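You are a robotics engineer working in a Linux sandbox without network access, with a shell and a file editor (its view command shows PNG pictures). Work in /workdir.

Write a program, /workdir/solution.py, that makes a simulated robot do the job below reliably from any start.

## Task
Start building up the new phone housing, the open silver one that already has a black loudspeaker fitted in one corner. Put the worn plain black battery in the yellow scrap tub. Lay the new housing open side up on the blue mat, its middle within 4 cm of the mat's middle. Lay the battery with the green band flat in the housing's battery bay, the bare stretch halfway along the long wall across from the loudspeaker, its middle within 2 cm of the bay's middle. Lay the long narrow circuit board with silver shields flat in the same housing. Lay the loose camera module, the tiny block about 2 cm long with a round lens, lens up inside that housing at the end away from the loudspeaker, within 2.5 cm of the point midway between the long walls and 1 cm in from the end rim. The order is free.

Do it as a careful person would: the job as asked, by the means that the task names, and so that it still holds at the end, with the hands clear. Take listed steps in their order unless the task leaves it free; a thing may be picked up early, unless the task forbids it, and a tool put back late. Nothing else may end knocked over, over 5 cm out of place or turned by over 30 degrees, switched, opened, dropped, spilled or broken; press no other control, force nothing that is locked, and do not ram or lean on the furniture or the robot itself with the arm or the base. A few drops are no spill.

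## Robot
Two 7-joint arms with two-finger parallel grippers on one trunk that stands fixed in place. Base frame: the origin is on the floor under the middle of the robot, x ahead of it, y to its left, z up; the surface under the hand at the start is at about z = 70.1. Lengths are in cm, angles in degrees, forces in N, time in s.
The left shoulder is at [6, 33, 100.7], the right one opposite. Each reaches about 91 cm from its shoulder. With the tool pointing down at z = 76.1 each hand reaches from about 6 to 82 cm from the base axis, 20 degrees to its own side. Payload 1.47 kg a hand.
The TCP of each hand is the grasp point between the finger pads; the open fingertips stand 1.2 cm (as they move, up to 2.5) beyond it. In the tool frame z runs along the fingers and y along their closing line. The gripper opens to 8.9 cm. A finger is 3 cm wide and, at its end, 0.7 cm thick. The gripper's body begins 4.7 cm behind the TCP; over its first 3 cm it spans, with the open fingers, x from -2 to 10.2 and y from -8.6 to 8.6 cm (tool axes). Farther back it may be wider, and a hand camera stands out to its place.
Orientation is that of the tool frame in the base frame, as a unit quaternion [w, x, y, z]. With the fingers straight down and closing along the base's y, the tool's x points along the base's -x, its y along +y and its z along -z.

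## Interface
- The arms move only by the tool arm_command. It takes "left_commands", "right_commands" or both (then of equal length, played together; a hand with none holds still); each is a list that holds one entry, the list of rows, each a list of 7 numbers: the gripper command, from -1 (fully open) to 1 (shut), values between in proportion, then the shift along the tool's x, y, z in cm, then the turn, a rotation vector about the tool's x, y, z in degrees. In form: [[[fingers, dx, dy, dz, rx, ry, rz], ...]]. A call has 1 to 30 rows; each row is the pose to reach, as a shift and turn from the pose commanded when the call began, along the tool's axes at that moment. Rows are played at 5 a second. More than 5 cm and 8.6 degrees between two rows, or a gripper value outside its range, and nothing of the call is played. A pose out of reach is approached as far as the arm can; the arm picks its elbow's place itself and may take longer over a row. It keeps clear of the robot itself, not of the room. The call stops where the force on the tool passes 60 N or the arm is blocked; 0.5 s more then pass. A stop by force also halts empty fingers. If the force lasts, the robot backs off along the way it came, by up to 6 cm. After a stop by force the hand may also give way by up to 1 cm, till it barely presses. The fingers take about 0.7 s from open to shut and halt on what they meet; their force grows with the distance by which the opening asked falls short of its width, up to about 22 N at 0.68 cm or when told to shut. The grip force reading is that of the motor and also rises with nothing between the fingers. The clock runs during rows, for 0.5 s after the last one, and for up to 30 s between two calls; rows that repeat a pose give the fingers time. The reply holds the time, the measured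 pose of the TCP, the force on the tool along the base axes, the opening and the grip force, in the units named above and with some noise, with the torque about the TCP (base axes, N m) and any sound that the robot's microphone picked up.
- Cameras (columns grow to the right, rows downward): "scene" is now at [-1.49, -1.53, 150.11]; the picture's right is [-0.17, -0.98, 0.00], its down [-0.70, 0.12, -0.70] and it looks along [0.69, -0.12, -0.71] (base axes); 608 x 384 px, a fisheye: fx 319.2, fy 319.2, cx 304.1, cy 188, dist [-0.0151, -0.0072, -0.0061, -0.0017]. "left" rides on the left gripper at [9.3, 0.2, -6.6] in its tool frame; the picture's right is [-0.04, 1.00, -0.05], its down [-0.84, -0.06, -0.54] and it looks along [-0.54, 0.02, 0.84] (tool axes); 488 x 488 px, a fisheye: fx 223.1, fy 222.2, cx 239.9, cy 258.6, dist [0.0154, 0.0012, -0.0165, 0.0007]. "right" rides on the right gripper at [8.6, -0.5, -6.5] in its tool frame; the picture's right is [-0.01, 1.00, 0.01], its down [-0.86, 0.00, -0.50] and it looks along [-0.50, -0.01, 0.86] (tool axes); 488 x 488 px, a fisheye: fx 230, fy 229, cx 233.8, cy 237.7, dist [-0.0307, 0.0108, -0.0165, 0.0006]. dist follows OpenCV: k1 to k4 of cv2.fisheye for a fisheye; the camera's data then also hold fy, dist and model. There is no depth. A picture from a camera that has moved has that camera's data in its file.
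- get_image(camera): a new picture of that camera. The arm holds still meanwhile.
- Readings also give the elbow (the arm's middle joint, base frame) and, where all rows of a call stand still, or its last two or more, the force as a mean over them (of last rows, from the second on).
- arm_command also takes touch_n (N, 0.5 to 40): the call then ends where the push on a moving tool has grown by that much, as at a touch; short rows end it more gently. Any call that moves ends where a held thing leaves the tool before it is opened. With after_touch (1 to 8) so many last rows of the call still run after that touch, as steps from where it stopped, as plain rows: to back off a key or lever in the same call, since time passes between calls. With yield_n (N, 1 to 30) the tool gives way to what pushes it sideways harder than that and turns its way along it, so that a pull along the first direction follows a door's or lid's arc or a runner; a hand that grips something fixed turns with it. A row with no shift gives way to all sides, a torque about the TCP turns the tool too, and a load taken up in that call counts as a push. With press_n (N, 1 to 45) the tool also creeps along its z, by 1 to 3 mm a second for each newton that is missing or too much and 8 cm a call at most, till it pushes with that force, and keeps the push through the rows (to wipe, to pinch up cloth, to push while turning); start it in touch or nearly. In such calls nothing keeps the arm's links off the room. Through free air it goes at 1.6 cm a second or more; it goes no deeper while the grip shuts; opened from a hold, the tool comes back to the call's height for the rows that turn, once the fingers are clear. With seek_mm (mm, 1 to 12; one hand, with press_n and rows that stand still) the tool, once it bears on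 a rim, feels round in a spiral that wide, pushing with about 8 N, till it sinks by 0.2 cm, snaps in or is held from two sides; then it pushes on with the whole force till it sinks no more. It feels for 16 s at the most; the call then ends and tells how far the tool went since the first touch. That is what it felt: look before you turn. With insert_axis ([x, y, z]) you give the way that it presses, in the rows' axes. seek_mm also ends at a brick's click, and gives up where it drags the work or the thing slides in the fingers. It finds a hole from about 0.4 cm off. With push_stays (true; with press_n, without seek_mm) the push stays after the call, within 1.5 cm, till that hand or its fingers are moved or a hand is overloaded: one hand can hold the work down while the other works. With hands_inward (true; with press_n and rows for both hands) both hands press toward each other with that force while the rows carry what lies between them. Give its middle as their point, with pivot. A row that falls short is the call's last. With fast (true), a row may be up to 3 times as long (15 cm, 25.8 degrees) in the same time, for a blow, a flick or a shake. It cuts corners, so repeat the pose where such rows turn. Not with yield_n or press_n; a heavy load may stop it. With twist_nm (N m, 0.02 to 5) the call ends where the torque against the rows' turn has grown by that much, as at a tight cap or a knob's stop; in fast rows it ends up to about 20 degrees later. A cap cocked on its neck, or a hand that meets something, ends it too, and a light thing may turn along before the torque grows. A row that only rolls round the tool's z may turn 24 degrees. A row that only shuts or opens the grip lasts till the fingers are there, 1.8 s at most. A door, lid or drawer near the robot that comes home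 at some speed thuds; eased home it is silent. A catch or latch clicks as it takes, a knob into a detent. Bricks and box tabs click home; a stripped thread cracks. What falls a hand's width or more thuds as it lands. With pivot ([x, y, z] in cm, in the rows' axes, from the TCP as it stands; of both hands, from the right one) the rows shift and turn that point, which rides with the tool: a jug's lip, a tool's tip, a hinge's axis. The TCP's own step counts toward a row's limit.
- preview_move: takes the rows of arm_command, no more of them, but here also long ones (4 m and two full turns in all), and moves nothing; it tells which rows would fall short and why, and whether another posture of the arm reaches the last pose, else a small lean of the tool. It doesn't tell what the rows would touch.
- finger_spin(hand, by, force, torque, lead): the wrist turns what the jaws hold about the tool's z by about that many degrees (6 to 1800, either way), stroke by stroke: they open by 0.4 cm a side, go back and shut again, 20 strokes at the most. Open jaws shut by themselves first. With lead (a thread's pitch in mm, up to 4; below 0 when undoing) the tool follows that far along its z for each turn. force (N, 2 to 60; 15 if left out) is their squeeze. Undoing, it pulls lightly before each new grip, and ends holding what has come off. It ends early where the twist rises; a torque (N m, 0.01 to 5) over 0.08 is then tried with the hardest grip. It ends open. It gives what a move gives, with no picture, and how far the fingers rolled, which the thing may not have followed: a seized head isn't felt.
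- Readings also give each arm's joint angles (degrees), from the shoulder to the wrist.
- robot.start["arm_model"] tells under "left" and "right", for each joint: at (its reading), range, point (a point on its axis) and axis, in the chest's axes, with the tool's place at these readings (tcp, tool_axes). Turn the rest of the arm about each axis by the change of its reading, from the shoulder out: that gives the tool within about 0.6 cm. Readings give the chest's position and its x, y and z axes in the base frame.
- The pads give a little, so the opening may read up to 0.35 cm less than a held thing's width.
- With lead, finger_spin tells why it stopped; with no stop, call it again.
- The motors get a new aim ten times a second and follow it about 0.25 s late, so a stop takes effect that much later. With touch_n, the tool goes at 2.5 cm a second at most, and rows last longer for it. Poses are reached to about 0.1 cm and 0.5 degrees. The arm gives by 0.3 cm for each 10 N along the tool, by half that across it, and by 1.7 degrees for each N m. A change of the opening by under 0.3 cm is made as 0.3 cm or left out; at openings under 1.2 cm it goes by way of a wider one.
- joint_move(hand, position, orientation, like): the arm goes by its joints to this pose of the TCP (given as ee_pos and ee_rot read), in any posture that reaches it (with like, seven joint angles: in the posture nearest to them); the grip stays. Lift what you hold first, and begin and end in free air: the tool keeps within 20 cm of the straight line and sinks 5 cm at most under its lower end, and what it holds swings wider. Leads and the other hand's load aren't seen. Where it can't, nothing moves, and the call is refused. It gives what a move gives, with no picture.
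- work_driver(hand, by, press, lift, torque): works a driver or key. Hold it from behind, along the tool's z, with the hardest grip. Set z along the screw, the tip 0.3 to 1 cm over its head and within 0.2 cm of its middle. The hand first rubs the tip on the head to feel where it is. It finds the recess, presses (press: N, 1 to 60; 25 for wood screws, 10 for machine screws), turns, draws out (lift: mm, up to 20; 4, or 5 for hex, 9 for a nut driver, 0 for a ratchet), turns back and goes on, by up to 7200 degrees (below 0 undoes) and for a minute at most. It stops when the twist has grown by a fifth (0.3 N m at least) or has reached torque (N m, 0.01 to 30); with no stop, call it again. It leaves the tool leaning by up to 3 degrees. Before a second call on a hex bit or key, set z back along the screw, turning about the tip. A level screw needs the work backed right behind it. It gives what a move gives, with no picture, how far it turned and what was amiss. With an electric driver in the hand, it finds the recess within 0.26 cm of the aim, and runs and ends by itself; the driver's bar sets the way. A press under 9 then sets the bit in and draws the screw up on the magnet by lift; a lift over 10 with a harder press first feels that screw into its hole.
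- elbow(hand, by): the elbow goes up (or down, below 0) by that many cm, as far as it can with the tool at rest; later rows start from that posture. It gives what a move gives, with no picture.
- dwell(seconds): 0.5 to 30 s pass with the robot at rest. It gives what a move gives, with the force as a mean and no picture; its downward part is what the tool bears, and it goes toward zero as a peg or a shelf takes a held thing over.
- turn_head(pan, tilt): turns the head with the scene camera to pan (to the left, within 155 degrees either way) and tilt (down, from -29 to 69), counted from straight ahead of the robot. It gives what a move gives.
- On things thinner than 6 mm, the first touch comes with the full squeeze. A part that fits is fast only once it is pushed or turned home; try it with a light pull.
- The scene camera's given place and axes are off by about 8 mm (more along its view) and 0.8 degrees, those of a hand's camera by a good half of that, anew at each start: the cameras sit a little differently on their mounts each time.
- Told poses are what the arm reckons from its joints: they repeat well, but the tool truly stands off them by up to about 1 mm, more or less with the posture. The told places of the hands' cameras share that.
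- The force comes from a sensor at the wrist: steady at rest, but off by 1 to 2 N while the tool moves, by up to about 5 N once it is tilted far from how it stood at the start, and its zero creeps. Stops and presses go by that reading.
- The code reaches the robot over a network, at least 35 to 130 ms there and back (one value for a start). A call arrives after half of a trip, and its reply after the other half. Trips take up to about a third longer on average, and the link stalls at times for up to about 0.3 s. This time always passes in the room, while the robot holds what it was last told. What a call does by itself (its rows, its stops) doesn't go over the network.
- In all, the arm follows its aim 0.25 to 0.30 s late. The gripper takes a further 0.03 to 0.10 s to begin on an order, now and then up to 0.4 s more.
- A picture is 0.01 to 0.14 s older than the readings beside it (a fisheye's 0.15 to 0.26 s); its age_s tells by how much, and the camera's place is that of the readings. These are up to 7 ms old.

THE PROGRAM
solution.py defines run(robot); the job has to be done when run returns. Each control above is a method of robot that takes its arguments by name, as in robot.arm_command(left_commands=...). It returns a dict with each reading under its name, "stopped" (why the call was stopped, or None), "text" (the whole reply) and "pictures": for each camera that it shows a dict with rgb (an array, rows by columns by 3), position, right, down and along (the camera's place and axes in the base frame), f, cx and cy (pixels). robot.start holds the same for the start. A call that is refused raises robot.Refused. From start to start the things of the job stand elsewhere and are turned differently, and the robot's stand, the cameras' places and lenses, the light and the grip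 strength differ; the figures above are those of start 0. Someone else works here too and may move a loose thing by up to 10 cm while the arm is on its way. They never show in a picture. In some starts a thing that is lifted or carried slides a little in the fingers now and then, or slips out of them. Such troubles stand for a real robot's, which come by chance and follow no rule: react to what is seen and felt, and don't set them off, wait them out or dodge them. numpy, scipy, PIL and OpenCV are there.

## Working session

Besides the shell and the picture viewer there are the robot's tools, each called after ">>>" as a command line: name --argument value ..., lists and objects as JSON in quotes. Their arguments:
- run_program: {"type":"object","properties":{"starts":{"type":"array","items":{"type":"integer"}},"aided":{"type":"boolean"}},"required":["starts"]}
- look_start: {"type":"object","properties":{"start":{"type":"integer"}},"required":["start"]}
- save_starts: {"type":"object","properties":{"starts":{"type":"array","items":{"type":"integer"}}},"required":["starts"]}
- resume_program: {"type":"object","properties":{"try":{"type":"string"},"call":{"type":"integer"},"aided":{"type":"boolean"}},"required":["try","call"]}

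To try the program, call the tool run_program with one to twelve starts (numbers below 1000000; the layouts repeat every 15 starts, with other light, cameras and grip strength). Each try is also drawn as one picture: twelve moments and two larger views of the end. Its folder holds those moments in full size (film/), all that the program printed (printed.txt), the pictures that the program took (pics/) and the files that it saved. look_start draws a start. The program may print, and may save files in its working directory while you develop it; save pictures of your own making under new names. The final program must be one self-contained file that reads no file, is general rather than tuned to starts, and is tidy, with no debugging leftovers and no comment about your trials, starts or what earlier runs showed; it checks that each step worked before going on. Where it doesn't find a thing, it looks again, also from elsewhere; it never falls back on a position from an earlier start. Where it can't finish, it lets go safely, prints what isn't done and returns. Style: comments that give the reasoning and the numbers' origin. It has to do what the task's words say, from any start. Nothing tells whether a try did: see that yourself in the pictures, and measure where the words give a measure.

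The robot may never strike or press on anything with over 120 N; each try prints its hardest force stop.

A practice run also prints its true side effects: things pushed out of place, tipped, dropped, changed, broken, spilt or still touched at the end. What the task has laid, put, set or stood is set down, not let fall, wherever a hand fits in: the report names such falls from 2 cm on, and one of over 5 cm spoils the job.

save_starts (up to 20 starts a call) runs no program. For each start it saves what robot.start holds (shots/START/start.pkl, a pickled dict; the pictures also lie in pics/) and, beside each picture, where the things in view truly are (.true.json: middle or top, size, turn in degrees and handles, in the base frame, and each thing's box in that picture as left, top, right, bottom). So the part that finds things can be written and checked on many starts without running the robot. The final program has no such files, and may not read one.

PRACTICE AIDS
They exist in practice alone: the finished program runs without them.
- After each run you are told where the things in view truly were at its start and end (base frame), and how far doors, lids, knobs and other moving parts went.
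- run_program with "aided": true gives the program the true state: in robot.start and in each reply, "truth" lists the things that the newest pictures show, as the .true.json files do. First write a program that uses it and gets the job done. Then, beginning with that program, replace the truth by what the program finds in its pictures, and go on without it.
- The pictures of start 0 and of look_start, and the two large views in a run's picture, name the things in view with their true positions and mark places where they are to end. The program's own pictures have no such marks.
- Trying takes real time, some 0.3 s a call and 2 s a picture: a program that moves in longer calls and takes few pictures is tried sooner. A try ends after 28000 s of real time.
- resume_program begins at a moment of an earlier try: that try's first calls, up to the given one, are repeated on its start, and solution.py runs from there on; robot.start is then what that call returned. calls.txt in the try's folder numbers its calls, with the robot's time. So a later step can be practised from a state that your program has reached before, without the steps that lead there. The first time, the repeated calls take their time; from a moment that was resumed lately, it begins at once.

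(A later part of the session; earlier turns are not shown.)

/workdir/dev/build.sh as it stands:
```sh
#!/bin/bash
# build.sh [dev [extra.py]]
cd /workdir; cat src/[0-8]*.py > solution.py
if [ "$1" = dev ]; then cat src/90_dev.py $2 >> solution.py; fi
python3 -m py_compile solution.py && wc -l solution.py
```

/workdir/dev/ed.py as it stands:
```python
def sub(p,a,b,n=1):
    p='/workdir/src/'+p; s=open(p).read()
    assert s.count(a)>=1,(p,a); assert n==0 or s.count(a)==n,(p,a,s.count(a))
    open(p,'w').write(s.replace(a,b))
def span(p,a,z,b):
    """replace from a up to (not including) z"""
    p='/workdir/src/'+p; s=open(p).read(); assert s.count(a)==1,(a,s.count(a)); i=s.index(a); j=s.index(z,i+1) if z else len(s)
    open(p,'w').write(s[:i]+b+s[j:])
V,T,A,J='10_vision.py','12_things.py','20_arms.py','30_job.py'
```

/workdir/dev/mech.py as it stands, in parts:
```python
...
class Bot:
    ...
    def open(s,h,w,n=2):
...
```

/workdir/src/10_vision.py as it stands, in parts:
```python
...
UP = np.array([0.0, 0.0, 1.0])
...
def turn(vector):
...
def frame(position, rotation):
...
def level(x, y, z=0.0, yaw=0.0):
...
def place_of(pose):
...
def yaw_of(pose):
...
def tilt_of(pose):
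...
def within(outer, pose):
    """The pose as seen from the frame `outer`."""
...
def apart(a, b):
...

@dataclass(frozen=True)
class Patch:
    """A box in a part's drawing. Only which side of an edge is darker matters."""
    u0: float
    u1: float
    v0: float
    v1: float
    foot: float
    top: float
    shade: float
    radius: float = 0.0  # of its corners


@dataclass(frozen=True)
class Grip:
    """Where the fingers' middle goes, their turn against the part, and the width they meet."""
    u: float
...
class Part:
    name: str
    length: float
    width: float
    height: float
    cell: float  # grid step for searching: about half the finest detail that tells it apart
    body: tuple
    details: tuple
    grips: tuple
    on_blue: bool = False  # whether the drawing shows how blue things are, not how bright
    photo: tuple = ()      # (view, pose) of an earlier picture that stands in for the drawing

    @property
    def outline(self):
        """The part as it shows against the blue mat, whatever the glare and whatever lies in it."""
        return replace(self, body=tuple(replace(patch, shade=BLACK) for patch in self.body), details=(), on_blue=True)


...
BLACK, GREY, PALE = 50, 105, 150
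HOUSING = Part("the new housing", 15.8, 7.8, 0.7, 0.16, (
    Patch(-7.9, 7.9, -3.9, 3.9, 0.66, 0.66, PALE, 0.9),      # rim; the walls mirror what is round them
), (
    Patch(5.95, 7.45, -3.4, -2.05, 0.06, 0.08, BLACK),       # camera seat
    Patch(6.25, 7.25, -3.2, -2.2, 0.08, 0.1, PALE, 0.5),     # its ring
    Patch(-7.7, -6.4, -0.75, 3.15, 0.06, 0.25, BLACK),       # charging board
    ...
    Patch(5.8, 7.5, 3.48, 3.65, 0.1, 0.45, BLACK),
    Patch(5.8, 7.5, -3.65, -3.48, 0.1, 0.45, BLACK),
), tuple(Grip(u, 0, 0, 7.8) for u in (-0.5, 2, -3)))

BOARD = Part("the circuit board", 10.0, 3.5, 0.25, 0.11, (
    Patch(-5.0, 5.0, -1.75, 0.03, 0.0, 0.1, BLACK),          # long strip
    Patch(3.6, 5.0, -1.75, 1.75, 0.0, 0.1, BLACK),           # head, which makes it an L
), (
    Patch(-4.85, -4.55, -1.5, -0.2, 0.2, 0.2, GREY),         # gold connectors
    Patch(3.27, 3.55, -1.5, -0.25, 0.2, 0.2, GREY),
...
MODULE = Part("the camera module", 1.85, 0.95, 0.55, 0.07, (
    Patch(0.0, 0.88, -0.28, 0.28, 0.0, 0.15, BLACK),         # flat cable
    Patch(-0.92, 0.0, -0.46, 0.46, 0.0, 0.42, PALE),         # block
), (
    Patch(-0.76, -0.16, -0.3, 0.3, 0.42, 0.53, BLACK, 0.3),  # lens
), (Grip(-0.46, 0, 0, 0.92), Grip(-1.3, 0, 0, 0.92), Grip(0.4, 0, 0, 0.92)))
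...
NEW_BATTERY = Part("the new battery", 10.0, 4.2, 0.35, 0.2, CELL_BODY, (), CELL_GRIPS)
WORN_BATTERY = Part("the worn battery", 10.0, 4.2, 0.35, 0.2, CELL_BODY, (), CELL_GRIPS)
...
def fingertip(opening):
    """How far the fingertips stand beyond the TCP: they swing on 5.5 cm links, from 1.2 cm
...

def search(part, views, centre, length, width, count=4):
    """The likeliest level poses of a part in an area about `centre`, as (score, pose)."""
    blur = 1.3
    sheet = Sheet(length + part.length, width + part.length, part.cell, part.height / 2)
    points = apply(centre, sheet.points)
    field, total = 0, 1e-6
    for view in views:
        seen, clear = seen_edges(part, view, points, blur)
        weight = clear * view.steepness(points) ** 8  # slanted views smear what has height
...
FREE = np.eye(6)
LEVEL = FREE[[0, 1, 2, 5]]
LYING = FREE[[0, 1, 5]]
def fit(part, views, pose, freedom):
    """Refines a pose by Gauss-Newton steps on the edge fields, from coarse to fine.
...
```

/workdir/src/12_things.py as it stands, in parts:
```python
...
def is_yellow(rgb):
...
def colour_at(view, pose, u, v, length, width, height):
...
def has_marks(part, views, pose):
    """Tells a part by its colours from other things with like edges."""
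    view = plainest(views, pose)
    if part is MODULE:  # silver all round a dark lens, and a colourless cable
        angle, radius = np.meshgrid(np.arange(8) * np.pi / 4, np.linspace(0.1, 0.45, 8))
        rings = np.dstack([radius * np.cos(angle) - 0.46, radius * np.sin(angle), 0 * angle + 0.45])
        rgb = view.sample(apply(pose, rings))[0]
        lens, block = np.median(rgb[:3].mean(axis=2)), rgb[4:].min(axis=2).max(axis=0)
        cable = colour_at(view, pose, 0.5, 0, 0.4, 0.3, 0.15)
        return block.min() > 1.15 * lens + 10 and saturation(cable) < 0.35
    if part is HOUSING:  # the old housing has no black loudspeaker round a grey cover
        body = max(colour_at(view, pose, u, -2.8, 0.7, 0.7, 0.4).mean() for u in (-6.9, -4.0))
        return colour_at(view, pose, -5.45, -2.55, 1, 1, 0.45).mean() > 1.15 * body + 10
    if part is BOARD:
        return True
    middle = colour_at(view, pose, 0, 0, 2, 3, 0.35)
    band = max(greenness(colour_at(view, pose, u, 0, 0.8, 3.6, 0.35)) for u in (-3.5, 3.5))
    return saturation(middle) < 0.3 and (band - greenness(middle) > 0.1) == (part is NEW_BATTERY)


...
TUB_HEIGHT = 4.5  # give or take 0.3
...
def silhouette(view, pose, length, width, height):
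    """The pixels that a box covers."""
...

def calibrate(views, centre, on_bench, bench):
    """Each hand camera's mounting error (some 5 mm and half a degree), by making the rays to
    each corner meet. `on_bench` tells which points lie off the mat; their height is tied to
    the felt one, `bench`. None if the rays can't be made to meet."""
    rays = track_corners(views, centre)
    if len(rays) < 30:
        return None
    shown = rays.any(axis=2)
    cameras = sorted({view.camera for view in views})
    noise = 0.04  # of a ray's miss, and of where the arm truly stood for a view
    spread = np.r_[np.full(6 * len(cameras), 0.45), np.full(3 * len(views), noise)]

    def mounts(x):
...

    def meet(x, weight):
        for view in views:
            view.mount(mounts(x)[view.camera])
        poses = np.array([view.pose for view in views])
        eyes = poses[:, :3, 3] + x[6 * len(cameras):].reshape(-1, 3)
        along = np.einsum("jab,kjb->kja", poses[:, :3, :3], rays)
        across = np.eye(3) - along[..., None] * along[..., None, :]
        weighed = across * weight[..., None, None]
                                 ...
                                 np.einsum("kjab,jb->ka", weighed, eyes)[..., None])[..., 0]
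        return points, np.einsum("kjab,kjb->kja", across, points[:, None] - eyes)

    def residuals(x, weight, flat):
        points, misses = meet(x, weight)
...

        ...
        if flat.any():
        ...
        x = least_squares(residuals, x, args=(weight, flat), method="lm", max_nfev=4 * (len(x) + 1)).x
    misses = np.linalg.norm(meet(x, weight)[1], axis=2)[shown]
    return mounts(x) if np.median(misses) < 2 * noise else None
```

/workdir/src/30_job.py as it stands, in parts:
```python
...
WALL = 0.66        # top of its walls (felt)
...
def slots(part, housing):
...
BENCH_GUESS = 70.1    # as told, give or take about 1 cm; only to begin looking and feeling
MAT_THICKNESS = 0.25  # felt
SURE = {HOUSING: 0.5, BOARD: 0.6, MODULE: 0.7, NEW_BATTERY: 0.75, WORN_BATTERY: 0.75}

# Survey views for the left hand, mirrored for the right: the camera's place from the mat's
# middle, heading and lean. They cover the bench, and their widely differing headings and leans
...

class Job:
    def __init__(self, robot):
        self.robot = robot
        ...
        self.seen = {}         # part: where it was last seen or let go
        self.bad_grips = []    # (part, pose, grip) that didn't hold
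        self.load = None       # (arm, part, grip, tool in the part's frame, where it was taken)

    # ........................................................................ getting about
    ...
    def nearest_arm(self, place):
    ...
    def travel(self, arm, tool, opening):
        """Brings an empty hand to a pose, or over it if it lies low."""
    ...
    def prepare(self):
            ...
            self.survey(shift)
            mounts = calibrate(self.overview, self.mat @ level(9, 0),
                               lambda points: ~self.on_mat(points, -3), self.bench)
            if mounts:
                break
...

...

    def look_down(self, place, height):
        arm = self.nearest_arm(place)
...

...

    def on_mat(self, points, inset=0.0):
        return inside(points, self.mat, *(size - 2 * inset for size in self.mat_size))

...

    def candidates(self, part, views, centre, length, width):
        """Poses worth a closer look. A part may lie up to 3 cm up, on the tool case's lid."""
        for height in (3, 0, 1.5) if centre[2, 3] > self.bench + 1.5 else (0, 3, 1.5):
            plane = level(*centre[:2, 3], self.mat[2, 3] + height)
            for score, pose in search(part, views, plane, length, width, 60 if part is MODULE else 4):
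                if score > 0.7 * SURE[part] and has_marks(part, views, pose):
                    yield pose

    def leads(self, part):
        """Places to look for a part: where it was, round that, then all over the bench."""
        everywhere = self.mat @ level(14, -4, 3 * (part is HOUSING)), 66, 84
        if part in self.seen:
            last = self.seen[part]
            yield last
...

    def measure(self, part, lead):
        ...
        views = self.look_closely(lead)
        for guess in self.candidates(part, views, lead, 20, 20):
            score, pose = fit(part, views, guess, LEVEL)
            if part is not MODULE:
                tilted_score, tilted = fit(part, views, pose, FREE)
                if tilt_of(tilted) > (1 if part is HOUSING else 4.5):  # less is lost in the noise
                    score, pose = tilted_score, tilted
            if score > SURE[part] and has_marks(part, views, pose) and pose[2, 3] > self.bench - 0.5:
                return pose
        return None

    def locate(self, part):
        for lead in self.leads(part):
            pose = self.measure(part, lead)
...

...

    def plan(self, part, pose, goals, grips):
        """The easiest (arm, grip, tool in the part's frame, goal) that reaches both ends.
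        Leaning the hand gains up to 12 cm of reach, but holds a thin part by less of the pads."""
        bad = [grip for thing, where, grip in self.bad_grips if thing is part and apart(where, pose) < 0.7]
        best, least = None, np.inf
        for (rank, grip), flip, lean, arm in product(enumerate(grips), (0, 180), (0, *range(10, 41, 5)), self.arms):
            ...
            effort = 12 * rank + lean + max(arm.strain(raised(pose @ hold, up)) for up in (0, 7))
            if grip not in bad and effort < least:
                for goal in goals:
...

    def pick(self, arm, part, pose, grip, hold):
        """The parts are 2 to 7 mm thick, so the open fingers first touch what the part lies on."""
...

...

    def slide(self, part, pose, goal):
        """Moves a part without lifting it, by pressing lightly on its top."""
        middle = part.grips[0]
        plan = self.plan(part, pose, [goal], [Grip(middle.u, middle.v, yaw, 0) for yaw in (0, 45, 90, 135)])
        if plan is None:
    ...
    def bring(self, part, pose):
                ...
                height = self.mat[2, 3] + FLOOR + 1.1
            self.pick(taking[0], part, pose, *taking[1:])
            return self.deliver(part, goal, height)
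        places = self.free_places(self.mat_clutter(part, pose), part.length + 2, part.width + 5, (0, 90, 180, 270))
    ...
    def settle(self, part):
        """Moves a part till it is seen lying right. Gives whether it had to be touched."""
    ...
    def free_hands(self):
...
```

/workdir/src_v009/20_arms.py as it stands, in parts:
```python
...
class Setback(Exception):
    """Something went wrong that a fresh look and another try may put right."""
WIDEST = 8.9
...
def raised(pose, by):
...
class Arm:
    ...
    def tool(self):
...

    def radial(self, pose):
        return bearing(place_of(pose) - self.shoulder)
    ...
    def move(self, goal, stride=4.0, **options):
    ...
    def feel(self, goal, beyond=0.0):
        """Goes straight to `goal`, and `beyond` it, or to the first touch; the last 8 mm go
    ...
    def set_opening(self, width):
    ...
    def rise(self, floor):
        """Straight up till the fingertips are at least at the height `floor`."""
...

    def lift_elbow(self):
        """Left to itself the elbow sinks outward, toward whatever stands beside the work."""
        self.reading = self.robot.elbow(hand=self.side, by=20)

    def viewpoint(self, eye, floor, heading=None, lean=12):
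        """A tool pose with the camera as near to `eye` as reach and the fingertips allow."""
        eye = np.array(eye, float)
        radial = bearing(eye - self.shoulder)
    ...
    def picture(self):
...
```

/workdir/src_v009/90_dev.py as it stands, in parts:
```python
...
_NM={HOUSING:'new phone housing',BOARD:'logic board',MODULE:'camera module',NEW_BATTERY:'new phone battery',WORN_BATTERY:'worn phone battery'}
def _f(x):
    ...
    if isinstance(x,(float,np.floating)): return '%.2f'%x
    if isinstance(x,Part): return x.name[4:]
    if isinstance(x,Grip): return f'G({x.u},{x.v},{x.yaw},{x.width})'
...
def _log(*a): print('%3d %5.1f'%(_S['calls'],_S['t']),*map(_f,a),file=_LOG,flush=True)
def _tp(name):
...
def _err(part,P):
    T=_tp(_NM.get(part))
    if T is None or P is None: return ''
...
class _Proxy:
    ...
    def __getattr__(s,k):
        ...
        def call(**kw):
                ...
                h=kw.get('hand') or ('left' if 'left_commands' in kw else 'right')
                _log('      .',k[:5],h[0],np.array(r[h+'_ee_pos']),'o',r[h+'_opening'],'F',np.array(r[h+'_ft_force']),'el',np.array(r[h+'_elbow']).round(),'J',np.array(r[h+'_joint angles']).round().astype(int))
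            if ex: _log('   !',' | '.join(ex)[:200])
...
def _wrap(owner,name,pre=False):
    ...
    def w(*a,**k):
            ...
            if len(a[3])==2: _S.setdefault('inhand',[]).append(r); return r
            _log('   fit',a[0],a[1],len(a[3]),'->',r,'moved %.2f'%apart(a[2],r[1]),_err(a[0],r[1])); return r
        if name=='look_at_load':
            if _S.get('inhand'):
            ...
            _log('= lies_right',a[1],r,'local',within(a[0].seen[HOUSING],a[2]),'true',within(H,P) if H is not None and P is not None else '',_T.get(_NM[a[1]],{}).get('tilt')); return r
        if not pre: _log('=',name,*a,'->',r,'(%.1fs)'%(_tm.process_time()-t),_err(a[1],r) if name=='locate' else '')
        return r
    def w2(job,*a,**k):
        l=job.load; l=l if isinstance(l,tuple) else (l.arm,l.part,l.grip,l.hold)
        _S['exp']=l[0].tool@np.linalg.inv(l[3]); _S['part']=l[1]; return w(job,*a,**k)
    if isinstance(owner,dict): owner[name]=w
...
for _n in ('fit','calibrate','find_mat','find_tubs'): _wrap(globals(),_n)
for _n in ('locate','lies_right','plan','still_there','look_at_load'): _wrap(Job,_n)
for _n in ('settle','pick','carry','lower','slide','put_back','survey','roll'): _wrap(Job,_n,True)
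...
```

```bash
cd /workdir/dev && cat > e3.py <<'E'
from ed import *
sub(V,'''    Patch(5.8, 7.5, -3.65, -3.48, 0.1, 0.45, BLACK),
''','''    Patch(5.8, 7.5, -3.65, -3.48, 0.1, 0.45, BLACK),
    Patch(7.4, 7.75, -3.5, 3.5, 0.1, 0.45, BLACK),
''')
span(T,'    if part is HOUSING:  # the old housing','    if part is BOARD:','''    if part is HOUSING:  # a black loudspeaker round a grey cover: the old housing has none
        def contrast(sign):
            one, cover, other = (colour_at(view, pose, sign * u, sign * -2.7, 0.7, 0.7, 0.4).mean()
                                 for u in (-6.9, -5.45, -4.0))
            return cover / (max(one, other) + 9)
        return contrast(1) > max(1.15, contrast(-1))
''')
span(T,'def calibrate(','    rays = track_corners','''def calibrate(views, centre):
    """Each hand camera's mounting error (some 5 mm and half a degree), by making the rays to
    each corner on the bench meet. None if they can't be made to."""
''')
span(T,'    def residuals(x, weight, flat):','    misses = np.linalg.norm(meet','''    def residuals(x, weight):
        misses = meet(x, weight) * np.sqrt(weight)[..., None]
        return np.r_[misses[shown].ravel() / noise, x / spread]

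    x, weight = np.zeros(len(spread)), shown.astype(float)
    for tolerance in (0.4, 0.15, 0.06, noise):  # false matches lose their weight step by step
        weight = shown / (1 + (meet(x, weight) ** 2).sum(axis=2) / tolerance ** 2) ** 2
        x = least_squares(residuals, x, args=(weight,), method="lm", max_nfev=4 * (len(x) + 1)).x
''')
sub(T,'meet(x, weight)[1], axis=2)','meet(x, weight), axis=2)')
sub(T,'        return points, np.einsum("kjab,kjb->kja"','        return np.einsum("kjab,kjb->kja"')
sub(T,'''    def meet(x, weight):
''','''    def meet(x, weight):
        """By how much each ray misses the point that is nearest to all rays of its corner."""
''')
span(A,'    def lift_elbow','    def viewpoint','''    def lift_elbow(self):
        """Left to itself the elbow sinks outward, toward whatever stands beside the work."""
        elbow = self.reading[f"{self.side}_elbow"] - self.shoulder
        if elbow @ turn(self.radial(self.tool) * UP)[:, 1] * self.outward > 6:
            self.reading = self.robot.elbow(hand=self.side, by=20)

''')
sub(J,'''            mounts = calibrate(self.overview, self.mat @ level(9, 0),
                               lambda points: ~self.on_mat(points, -3), self.bench)
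''','''            mounts = calibrate(self.overview, self.mat @ level(9, 0))
''')
span(J,'    def look_down(self','    def on_mat','''    def look_down(self, place, height, beyond=0.0):
        arm = self.nearest_arm(place)
        eye = place_of(place) + turn(arm.radial(place) * UP) @ [beyond, 0, height]
        self.travel(arm, arm.viewpoint(eye, self.clear_height), WIDEST)
        return arm.picture()

    def look_closely(self, place, tolerance=6):
        """Two views from 17 cm up and 7 cm apart, which also tell height and tilt."""
        if self.close is None or apart(self.close[0], place) > tolerance:
            first, arm = self.look_down(place, 17, beyond=2.5), self.nearest_arm(place)
            arm.move(level(*(turn(arm.radial(place) * UP) @ [-7, 0, 0])) @ arm.tool)
            self.close = place, [first, arm.picture()]
        return self.close[1]

''')
span(J,'    def candidates(self','    def leads','''    def candidates(self, part, views, centre, length, width):
        """Poses worth a closer look. A part may lie up to 3 cm up, on the tool case's lid."""
        for height in (3, 0, 1.5) if centre[2, 3] > self.bench + 1.5 else (0, 3, 1.5):
            plane = level(*centre[:2, 3], self.mat[2, 3] + height)
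            found = search(part, views, plane, length, width, 60 if part is MODULE else 4)
            if part is HOUSING:  # once filled, it is known by its outline and its loudspeaker alone
                score, pose = search(part.outline, views, plane, length, width, 1)[0]
                found += [(score, pose @ level(0, 0, 0, flip)) for flip in (0, 180) if score > SURE_OUTLINE]
            for score, pose in sorted(found, key=lambda match: -match[0]):
                if score > 0.7 * SURE[part] and has_marks(part, views, pose):
                    yield pose

''')
span(J,'        for guess in self.candidates(part, views, lead, 20, 20):','    def locate(self','''        for guess in self.candidates(part, views, lead, 20, 20):
            for look, sure in ((part.outline, SURE_OUTLINE), (part, SURE[part])):
                score, pose = fit(look, views, guess, LEVEL)
                if part is not MODULE:
                    tilted_score, tilted = fit(look, views, pose, FREE)
                    if tilt_of(tilted) > 4.5:  # less is lost in the noise
                        score, pose = tilted_score, tilted
                if score > sure and has_marks(part, views, pose) and pose[2, 3] > self.bench - 0.6:
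                    return pose
        return None

''')
sub(J,'''WORN_BATTERY: 0.75}
''','''WORN_BATTERY: 0.75}
SURE_OUTLINE = 0.82
''')
sub(J,'''class Job:
''','''@dataclass
class Load:
    arm: Arm
    part: Part
    grip: Grip
    hold: np.ndarray    # the tool's pose in the part's frame
    origin: np.ndarray  # where the part was taken
    photo: tuple        # (view, pose) of it as the fingers closed

    @property
    def pose(self):
        return self.arm.tool @ np.linalg.inv(self.hold)


class Job:
''')
sub(J,'''        self.bad_grips = []    # (part, pose, grip) that didn't hold
        self.load = None       # (arm, part, grip, tool in the part's frame, where it was taken)
''','''        self.misses = {}       # grip that didn't hold the part at hand: way away from the hindrance
        self.load = None
''')
sub(J,'''        bad = [grip for thing, where, grip in self.bad_grips if thing is part and apart(where, pose) < 0.7]
''','')
sub(J,'if grip not in bad and','if grip not in self.misses and')
sub(J,'def plan(self, part, pose,','def plan(self, pose,')
sub(J,'self.plan(part, pose,','self.plan(pose,',0)
span(J,'    def pick(self','    def slide(self','''    def pick(self, part, pose, arm, grip, hold):
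        """The parts are 2 to 7 mm thick and the fingertips are rounded, so the open fingers first
        touch what the part lies on, and close while they bear on that."""
        wide = min(grip.width + (0.8 if part is BOARD else 1.1), WIDEST)
        growth = fingertip(grip.width) - fingertip(wide)  # the tips come forward as they close
        down = pose @ hold @ level(0, 0, growth)
        above = level(*(2 * pose[:3, 2])) @ down
        self.travel(arm, above, wide)
        self.close = None
        unloaded = arm.moment
        blocked = arm.feel(above) > 0.3
        if not blocked:
            view = arm.picture()
            score, now = max((fit(look, [view], pose, LYING) for look in (part, part.outline)), key=by_score)
            if score < 0.6 * SURE[part] or apart(now, pose) > 0.5:
                raise Setback(f"{part.name} is no longer where it was seen")
            blocked = arm.feel(down, beyond=0.45) > part.height + 0.2
        arm.move(raised(arm.tool, -PRELOAD))
        self.misses[grip] = arm.tool[:3, 1] * np.sign((arm.moment - unloaded) @ arm.tool[:3, 0])
        if blocked:
            raise Setback(f"a finger met something beside {part.name}")
        if growth > 0.05:
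            arm.move(arm.tool @ level(0, 0, -growth))
        arm.set_opening(max(grip.width - 0.8, 0))  # 0.7 cm short gives the full squeeze
        if abs(arm.opening - grip.width) > 0.3:
            arm.set_opening(wide)
            raise Setback(f"the fingers didn't close on {part.name}")
        self.misses = {}
        self.load = Load(arm, part, grip, hold, pose, (arm.picture(), arm.tool @ np.linalg.inv(hold)))

    def check_load(self):
        load = self.load
        self.seen[load.part] = level(*load.pose[:2, 3], self.mat[2, 3], yaw_of(load.pose))
        if load.arm.opening < load.grip.width - 0.4:
            self.load = None
            raise Setback(f"{load.part.name} slipped out of the fingers")

    def carry(self, goal, height):
        """Takes the load over `goal` with its underside at `height`."""
        load = self.load
        try:
            if abs(height - load.pose[2, 3]) > 0.3:
                load.arm.move(raised(load.arm.tool, height - load.pose[2, 3]), stride=1)
            load.arm.move(raised(goal, height - goal[2, 3]) @ load.hold, stride=2)
        finally:
            self.check_load()

    def look_at_load(self, view):
        """Allows for the load having slid along the pads or swung between them."""
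        load = self.load
        if load.part is MODULE:  # the fingers hide it; it has the most play, and is checked once laid
            return
        along, across = turn(load.grip.yaw * UP).T[:2]
        pivot = np.array([load.grip.u, load.grip.v, load.part.height / 2])
        freedom = np.array([[*along, 0, 0, 0], [*np.cross(pivot, across), *across]])
        starts = [load.pose @ frame(pivot + slid * along, turn(swung * across)) @ level(*-pivot)
                  for slid, swung in product((0, -0.7, 0.7), (0, -8, 8))]
        # A dark part's edges hardly show over the housing, but its print and its chips do.
        look = {HOUSING: HOUSING.outline, WORN_BATTERY: WORN_BATTERY}.get(load.part, replace(load.part, photo=load.photo))
        score, pose = max((fit(look, [view], start, freedom) for start in starts), key=by_score)
        if score > 0.65 and (apart(pose, load.pose) > 0.2 or tilt_of(within(load.pose, pose)) > 3):
            load.hold = within(pose, load.arm.tool)

    def tub_is_there(self, view):
        """Whether the tub under the load is still where it was measured."""
        shown = (view.clear > 0) & ~silhouette(view, self.load.pose, 10.6, 4.8, 0.4)
        expected = silhouette(view, self.tub, *self.tub_size, TUB_HEIGHT) & shown
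        floor = silhouette(view, self.tub, *self.tub_size, 0)  # glare can bleach it
        near = silhouette(view, self.tub, *np.add(self.tub_size, 4), TUB_HEIGHT)
        yellow = is_yellow(view.rgb) & shown & near
        return (yellow & expected & ~floor).sum() > 0.55 * ((yellow | expected) & ~floor).sum()

    def housing_is_there(self, view):
        score, now = fit(HOUSING.outline, [view], self.seen[HOUSING], LYING)
        return score > 0.6 and apart(now, self.seen[HOUSING]) < 0.4

    def lower(self, goal, gap, beyond=0.3):
        """Lowers the load till it or a finger bears, and lets go if that is within `gap` of `goal`."""
        load = self.load
        short = load.arm.feel(goal @ load.hold, beyond)
        self.check_load()
        if short > gap:
            raise Setback(f"something is in the way of {load.part.name}")
        load.arm.set_opening(load.grip.width + 0.5)
        self.load = None
        load.arm.rise(self.clear_height)

    def put_back(self):
        """Lays a load that can't be delivered where it was taken: that place is known to be free."""
        load = self.load
        over_tub = self.tub is not None and apart(load.pose, self.tub) < 12
        self.carry(load.origin, max(load.pose[2, 3] + 0.5, load.origin[2, 3] + 0.8,
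                                    self.bench + (TUB_HEIGHT + 0.9 if over_tub else 3.7)))
        self.lower(load.origin, np.inf)

    def deliver(self, goal, height):
        """The last stretch: over the goal, a look at the load and at what is under it, and down."""
        load = self.load
        self.carry(goal, height)
        hover = raised(goal, height - goal[2, 3] if load.part is WORN_BATTERY else 1.1)
        if height > hover[2, 3] + 0.3:
            load.arm.feel(hover @ load.hold)
        view = load.arm.picture()
        self.check_load()
        self.look_at_load(view)
        is_there = self.tub_is_there if load.part is WORN_BATTERY else self.housing_is_there
        if load.part is not HOUSING and not is_there(view):
            raise Setback(f"the place for {load.part.name} has moved")
        self.carry(hover, hover[2, 3])
        if load.part is WORN_BATTERY:
            # The knuckles, 4 cm up the fingers, would jam in the rim if they went to the floor.
            self.lower(raised(goal, 1.0), 0.8, beyond=0)
        elif load.part in (BOARD, NEW_BATTERY):
            # Beside a wall there is no room for a finger; going lower it would wedge the wall aside.
            self.lower(raised(goal, WALL), 0.5, beyond=0)
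        else:
            self.lower(goal, 0.8)

''')
sub(J,'self.pick(taking[0], part, pose, *taking[1:])','self.pick(part, pose, *taking)',2)
sub(J,'self.deliver(part, goal, height)','self.deliver(goal, height)')
sub(J,'''MAT_THICKNESS = 0.25  # felt
''','''MAT_THICKNESS = 0.25  # felt
PRELOAD = 0.12        # the arm gives 0.3 cm for 10 N, so this much past a touch bears with 4 N
''')
sub(J,'key=lambda match: -match[0])','key=by_score, reverse=True)')
sub(V,'''def search(''','''def by_score(match):
    return match[0]


def search(''')
sub(A,'''    def radial(self''','''    @property
    def moment(self):
        return np.array(self.reading[f"{self.side}_moment"])

    def radial(self''')
E
python3 e3.py && python3 - <<'E'
import re
p='/workdir/src/90_dev.py'; s=open(p).read()
s=s.replace("""        l=job.load; l=l if isinstance(l,tuple) else (l.arm,l.part,l.grip,l.hold)
        _S['exp']=l[0].tool@np.linalg.inv(l[3]); _S['part']=l[1]; return w(job,*a,**k)""","""        _S['exp']=job.load.pose; _S['part']=job.load.part; return w(job,*a,**k)""")
s=s.replace("'still_there'","'tub_is_there','housing_is_there'")
s=s.replace("T=_tp(_NM.get(part))","part=[p for p in _NM if p.name==part.name][0]; T=_tp(_NM.get(part))")
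s=s.replace("if isinstance(x,Part): return x.name[4:]","if isinstance(x,Part): return x.name[4:]+'/o'*x.on_blue")
s=s.replace("'F',np.array(r[h+'_ft_force']),","'F',np.array(r[h+'_ft_force']),'M',np.array(r[h+'_moment']),")
s=s.replace("            _log('   fit',a[0]","            if r[0]>0.45 or len(a[3])==3: _log('   fit',a[0]").replace("_err(a[0],r[1])); return r","_err(a[0],r[1]))\n            return r")
s=s.replace("        if not pre: _log('=',name,*a,","        if name=='plan': a=()\n        if not pre: _log('=',name,*a,")
open(p,'w').write(s)
E
cat > x1.py <<'E'
def _test(robot):
    job=Job(robot); job.prepare()
    def tr(part): 
        t=_T[_NM[part]]; return f"{part.name} {t['centre']} y{t['yaw']} t{t['tilt']}"
    def guard(f):
        try: f()
        except (Setback,Lost,robot.Refused) as e: print('setback',e); job.close=None; job.free_hands()
    def shuttle(part):
        p=job.locate(part); arm,grip,hold,_=job.plan(p,[p],part.grips); job.pick(part,p,arm,grip,hold)
        for k in range(2):
            job.carry(level(-3,6)@p@level(0,0,0,25),p[2,3]+1.5); job.carry(p,p[2,3]+1.5)
            v=arm.picture(); job.check_load(); job.look_at_load(v)
        job.lower(p,1)
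    def sl(part,dx,dy,dyaw):
        p=job.locate(part); _log('BEFORE',tr(part),dx,dy,dyaw); job.slide(part,p,level(dx,dy)@p@level(0,0,0,dyaw)); job.locate(part); _log('AFTER',tr(part))
    for pre in (0.12,0.12,0.12,-0.02,-0.02):
        globals()['PRELOAD']=pre; _log('PRELOAD',pre); guard(lambda:shuttle(WORN_BATTERY))
    globals()['PRELOAD']=0.12
    guard(lambda:sl(WORN_BATTERY,0,-3,10)); guard(lambda:sl(NEW_BATTERY,0,2,0)); guard(lambda:sl(BOARD,-2,0,0))
    job.settle(HOUSING)
    for part,off in ((BOARD,(0.2,-0.8,3)),(NEW_BATTERY,(-0.8,0.6,0))):
        def f():
            job.locate(HOUSING); p=job.locate(part); gs=[job.seen[HOUSING]@level(*off[:2],0,off[2])@g for g in slots(part,np.eye(4))]
            *t,g=job.plan(p,gs,part.grips); job.pick(part,p,*t); job.deliver(g,job.bench+3.7)
        guard(f); guard(lambda:job.settle(part))
E
./build.sh dev dev/x1.py
```

```text
1414 solution.py
```

>>> run_program --starts '[1,2]' --aided true

```text
start 1: the program ran to its end; ended at 829 s after 534 calls; force stops 0; side effects: none; picture: runs/010_start1/film.png
truly, at the start (base frame, cm): worn phone battery middle [49.4, 0.2, 70.3], turned 81.0 degrees; scrap tub top [68.3, -29.3, 70.2], turned -40.0 degrees; new phone housing middle [39.5, 28.5, 73.3], turned -78.0 degrees; blue silicone mat middle [46.5, 12.0, 70.1], turned -91.0 degrees; new phone battery middle [70.4, -15.8, 70.0], turned -96.0 degrees; new housing battery bay top [38.6, 29.6, 73.0], turned -78.0 degrees; logic board middle [72.3, 8.5, 70.0], turned -174.0 degrees; camera module middle [58.8, 20.1, 70.4], turned -85.0 degrees; new housing bracket seat top [46.0, 30.3, 73.1], turned -78.0 degrees; tool case lid middle [40.7, 28.0, 72.8], turned to -0.0 degrees (shut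 0.0, open 178.0); small red and white brush middle [44.9, 24.9, 70.7], turned 101.0 degrees; bamboo probe stick middle [44.6, 25.6, 70.6], turned 103.0 degrees; teal screwdriver middle [42.6, 29.0, 70.9], turned -69.0 degrees; faceted silver screwdriver middle [41.7, 26.9, 70.9], turned -73.0 degrees; cracked loudspeaker middle [34.8, 25.1, 73.2], turned -78.0 degrees; clear tool case middle [40.7, 28.1, 71.2], turned -79.0 degrees
truly, at the end (base frame, cm): worn phone battery middle [49.5, 1.0, 70.3], turned 84.0 degrees; scrap tub top [68.3, -29.3, 70.2], turned -40.0 degrees; new phone housing middle [45.6, 11.5, 70.4], turned 2.0 degrees; blue silicone mat middle [46.5, 12.0, 70.1], turned -91.0 degrees; new phone battery middle [44.4, 10.3, 70.4], turned 2.0 degrees; new housing battery bay top [44.3, 10.8, 70.2], turned 2.0 degrees; logic board middle [39.7, 5.9, 70.2], turned 3.0 degrees; camera module middle [58.8, 20.1, 70.4], turned -85.0 degrees; new housing bracket seat top [45.0, 18.3, 70.2], turned 2.0 degrees; brass screwdriver with a black ring middle [35.6, 15.7, 70.6], turned -20.0 degrees; black ringed driver swivel cap middle [33.4, 9.9, 70.8], turned to -0.0 degrees (shut 0.0, open 360.0); faceted driver swivel cap middle [35.8, 25.1, 70.9], turned to 0.0 degrees (shut 0.0, open 360.0); teal driver swivel cap middle [36.8, 26.7, 70.9], turned to -0.0 degrees (shut 0.0, open 360.0); ribbed driver swivel cap middle [37.0, 28.0, 70.9], turned to 0.0 degrees (shut 0.0, open 360.0); tool case lid middle [40.7, 27.9, 72.8], turned to -0.0 degrees (shut 0.0, open 178.0); faceted silver screwdriver middle [41.7, 26.9, 70.9], turned -73.0 degrees
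truly, parts that move: tool case lid turns from 0 (shut) to 178 (open) degrees: -0 at the start, -0 to -0 on the way, -0 at the end; blue ringed driver swivel cap turns from 0 (shut) to 360 (open) degrees: 0 at the start, 0 to 0 on the way, 0 at the end; teal driver swivel cap turns from 0 (shut) to 360 (open) degrees: -0 at the start, -0 to -0 on the way, -0 at the end; faceted driver swivel cap turns from 0 (shut) to 360 (open) degrees: 0 at the start, 0 to 0 on the way, 0 at the end; black ringed driver swivel cap turns from 0 (shut) to 360 (open) degrees: -0 at the start, -0 to -0 on the way, -0 at the end; tweezer leg turns from 0 (shut) to 3 (open) degrees: -0 at the start, -0 to -0 on the way, -0 at the end; clear drawer slides from -42 (shut) to 130 (open) mm: 0 at the start, 0 to 0 on the way, 0 at the end; ribbed driver swivel cap turns from 0 (shut) to 360 (open) degrees: 0 at the start, 0 to 0 on the way, 0 at the end
setback the fingers didn't close on the worn battery
setback the fingers didn't close on the worn battery
setback the fingers didn't close on the worn battery
setback the fingers didn't close on the worn battery
setback the fingers didn't close on the worn battery
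setback the circuit board slipped out of the fingers
Trying again: the fingers didn't close on the circuit board
Trying again: the fingers didn't close on the circuit board
Trying again: the fingers didn't close on the circuit board
Trying again: the fingers didn't close on the circuit board
Trying again: the circuit board slipped out of the fingers
Trying again: the circuit board slipped out of the fingers
Trying again: a finger met something beside the circuit board
Trying again: a finger met something beside the circuit board
Trying again: a finger met something beside the circuit board
setback the circuit board wouldn't come to lie right
setback the new battery slipped out of the fingers
Trying again: the new battery slipped out of the fingers

start 2: the program ran to its end; ended at 699 s after 440 calls; force stops 0; side effects: none; picture: runs/010_start2/film.png
truly, at the start (base frame, cm): worn phone battery middle [50.1, -0.8, 71.0], turned -90.0 degrees; scrap tub top [65.7, -21.5, 71.0], turned 113.0 degrees; new phone housing middle [43.1, 28.5, 74.1], turned -77.0 degrees; blue silicone mat middle [47.6, 11.3, 70.9], turned -94.0 degrees; new phone battery middle [72.3, 5.2, 70.8], turned -99.0 degrees; new housing battery bay top [42.2, 29.6, 73.8], turned -77.0 degrees; logic board middle [70.8, 13.0, 70.7], turned -113.0 degrees; camera module middle [60.1, 18.9, 71.1], turned -75.0 degrees; new housing bracket seat top [49.6, 30.4, 73.9], turned -77.0 degrees; yellow scrap tub middle [65.7, -21.5, 72.7], turned 113.0 degrees; cable bracket middle [58.5, -2.3, 71.0], turned -81.0 degrees; alcohol damper pot middle [77.0, -9.4, 72.1], turned -51.0 degrees; tool case lid middle [44.4, 28.0, 73.5], turned to -0.0 degrees (shut 0.0, open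 178.0); cracked loudspeaker middle [38.5, 25.0, 73.9], turned -77.0 degrees; new charging board middle [36.1, 27.9, 74.0], turned -77.0 degrees; teal screwdriver middle [46.2, 29.0, 71.7], turned -68.0 degrees
truly, at the end (base frame, cm): worn phone battery middle [47.1, 4.5, 71.0], turned -80.0 degrees; scrap tub top [65.7, -21.5, 71.0], turned 113.0 degrees; new phone housing middle [47.7, 13.0, 71.4], turned -17.0 degrees; blue silicone mat middle [47.6, 11.3, 70.9], turned -94.0 degrees; new phone battery middle [46.3, 12.3, 71.3], turned 163.0 degrees; new housing battery bay top [46.3, 12.8, 71.2], turned -17.0 degrees; logic board middle [49.7, 14.7, 71.4], turned -18.0 degrees; camera module middle [60.1, 18.9, 71.1], turned -75.0 degrees; new housing bracket seat top [49.3, 19.6, 71.0], turned -17.0 degrees; brass screwdriver with a black ring middle [36.8, 15.6, 71.4], turned -23.0 degrees; faceted driver swivel cap middle [39.5, 24.9, 71.6], turned to 0.0 degrees (shut 0.0, open 360.0); teal driver swivel cap middle [40.5, 26.5, 71.7], turned to 0.0 degrees (shut 0.0, open 360.0); black ringed driver swivel cap middle [34.4, 9.9, 71.6], turned to -0.0 degrees (shut 0.0, open 360.0); ribbed driver swivel cap middle [40.7, 27.9, 71.7], turned to 0.0 degrees (shut 0.0, open 360.0); tool case lid middle [44.4, 27.8, 73.5], turned to -0.0 degrees (shut 0.0, open 178.0); faceted silver screwdriver middle [45.4, 26.8, 71.7], turned -72.0 degrees
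truly, parts that move: tool case lid turns from 0 (shut) to 178 (open) degrees: -0 at the start, -0 to -0 on the way, -0 at the end; faceted driver swivel cap turns from 0 (shut) to 360 (open) degrees: 0 at the start, 0 to 0 on the way, 0 at the end; teal driver swivel cap turns from 0 (shut) to 360 (open) degrees: -0 at the start, -0 to -0 on the way, 0 at the end; black ringed driver swivel cap turns from 0 (shut) to 360 (open) degrees: -0 at the start, -0 to -0 on the way, -0 at the end; blue ringed driver swivel cap turns from 0 (shut) to 360 (open) degrees: 0 at the start, 0 to 0 on the way, -0 at the end; tweezer leg turns from 0 (shut) to 3 (open) degrees: -0 at the start, -0 to -0 on the way, -0 at the end; clear drawer slides from -42 (shut) to 130 (open) mm: 0 at the start, 0 to 0 on the way, 0 at the end; ribbed driver swivel cap turns from 0 (shut) to 360 (open) degrees: 0 at the start, 0 to 0 on the way, 0 at the end
setback the fingers didn't close on the worn battery
setback the worn battery slipped out of the fingers
setback the worn battery slipped out of the fingers
setback the fingers didn't close on the worn battery
setback the fingers didn't close on the worn battery
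setback the fingers didn't close on the circuit board
setback the place for the new battery has moved
Trying again: the fingers didn't close on the new battery
Trying again: the new battery slipped out of the fingers
setback the new housing isn't to be found
```

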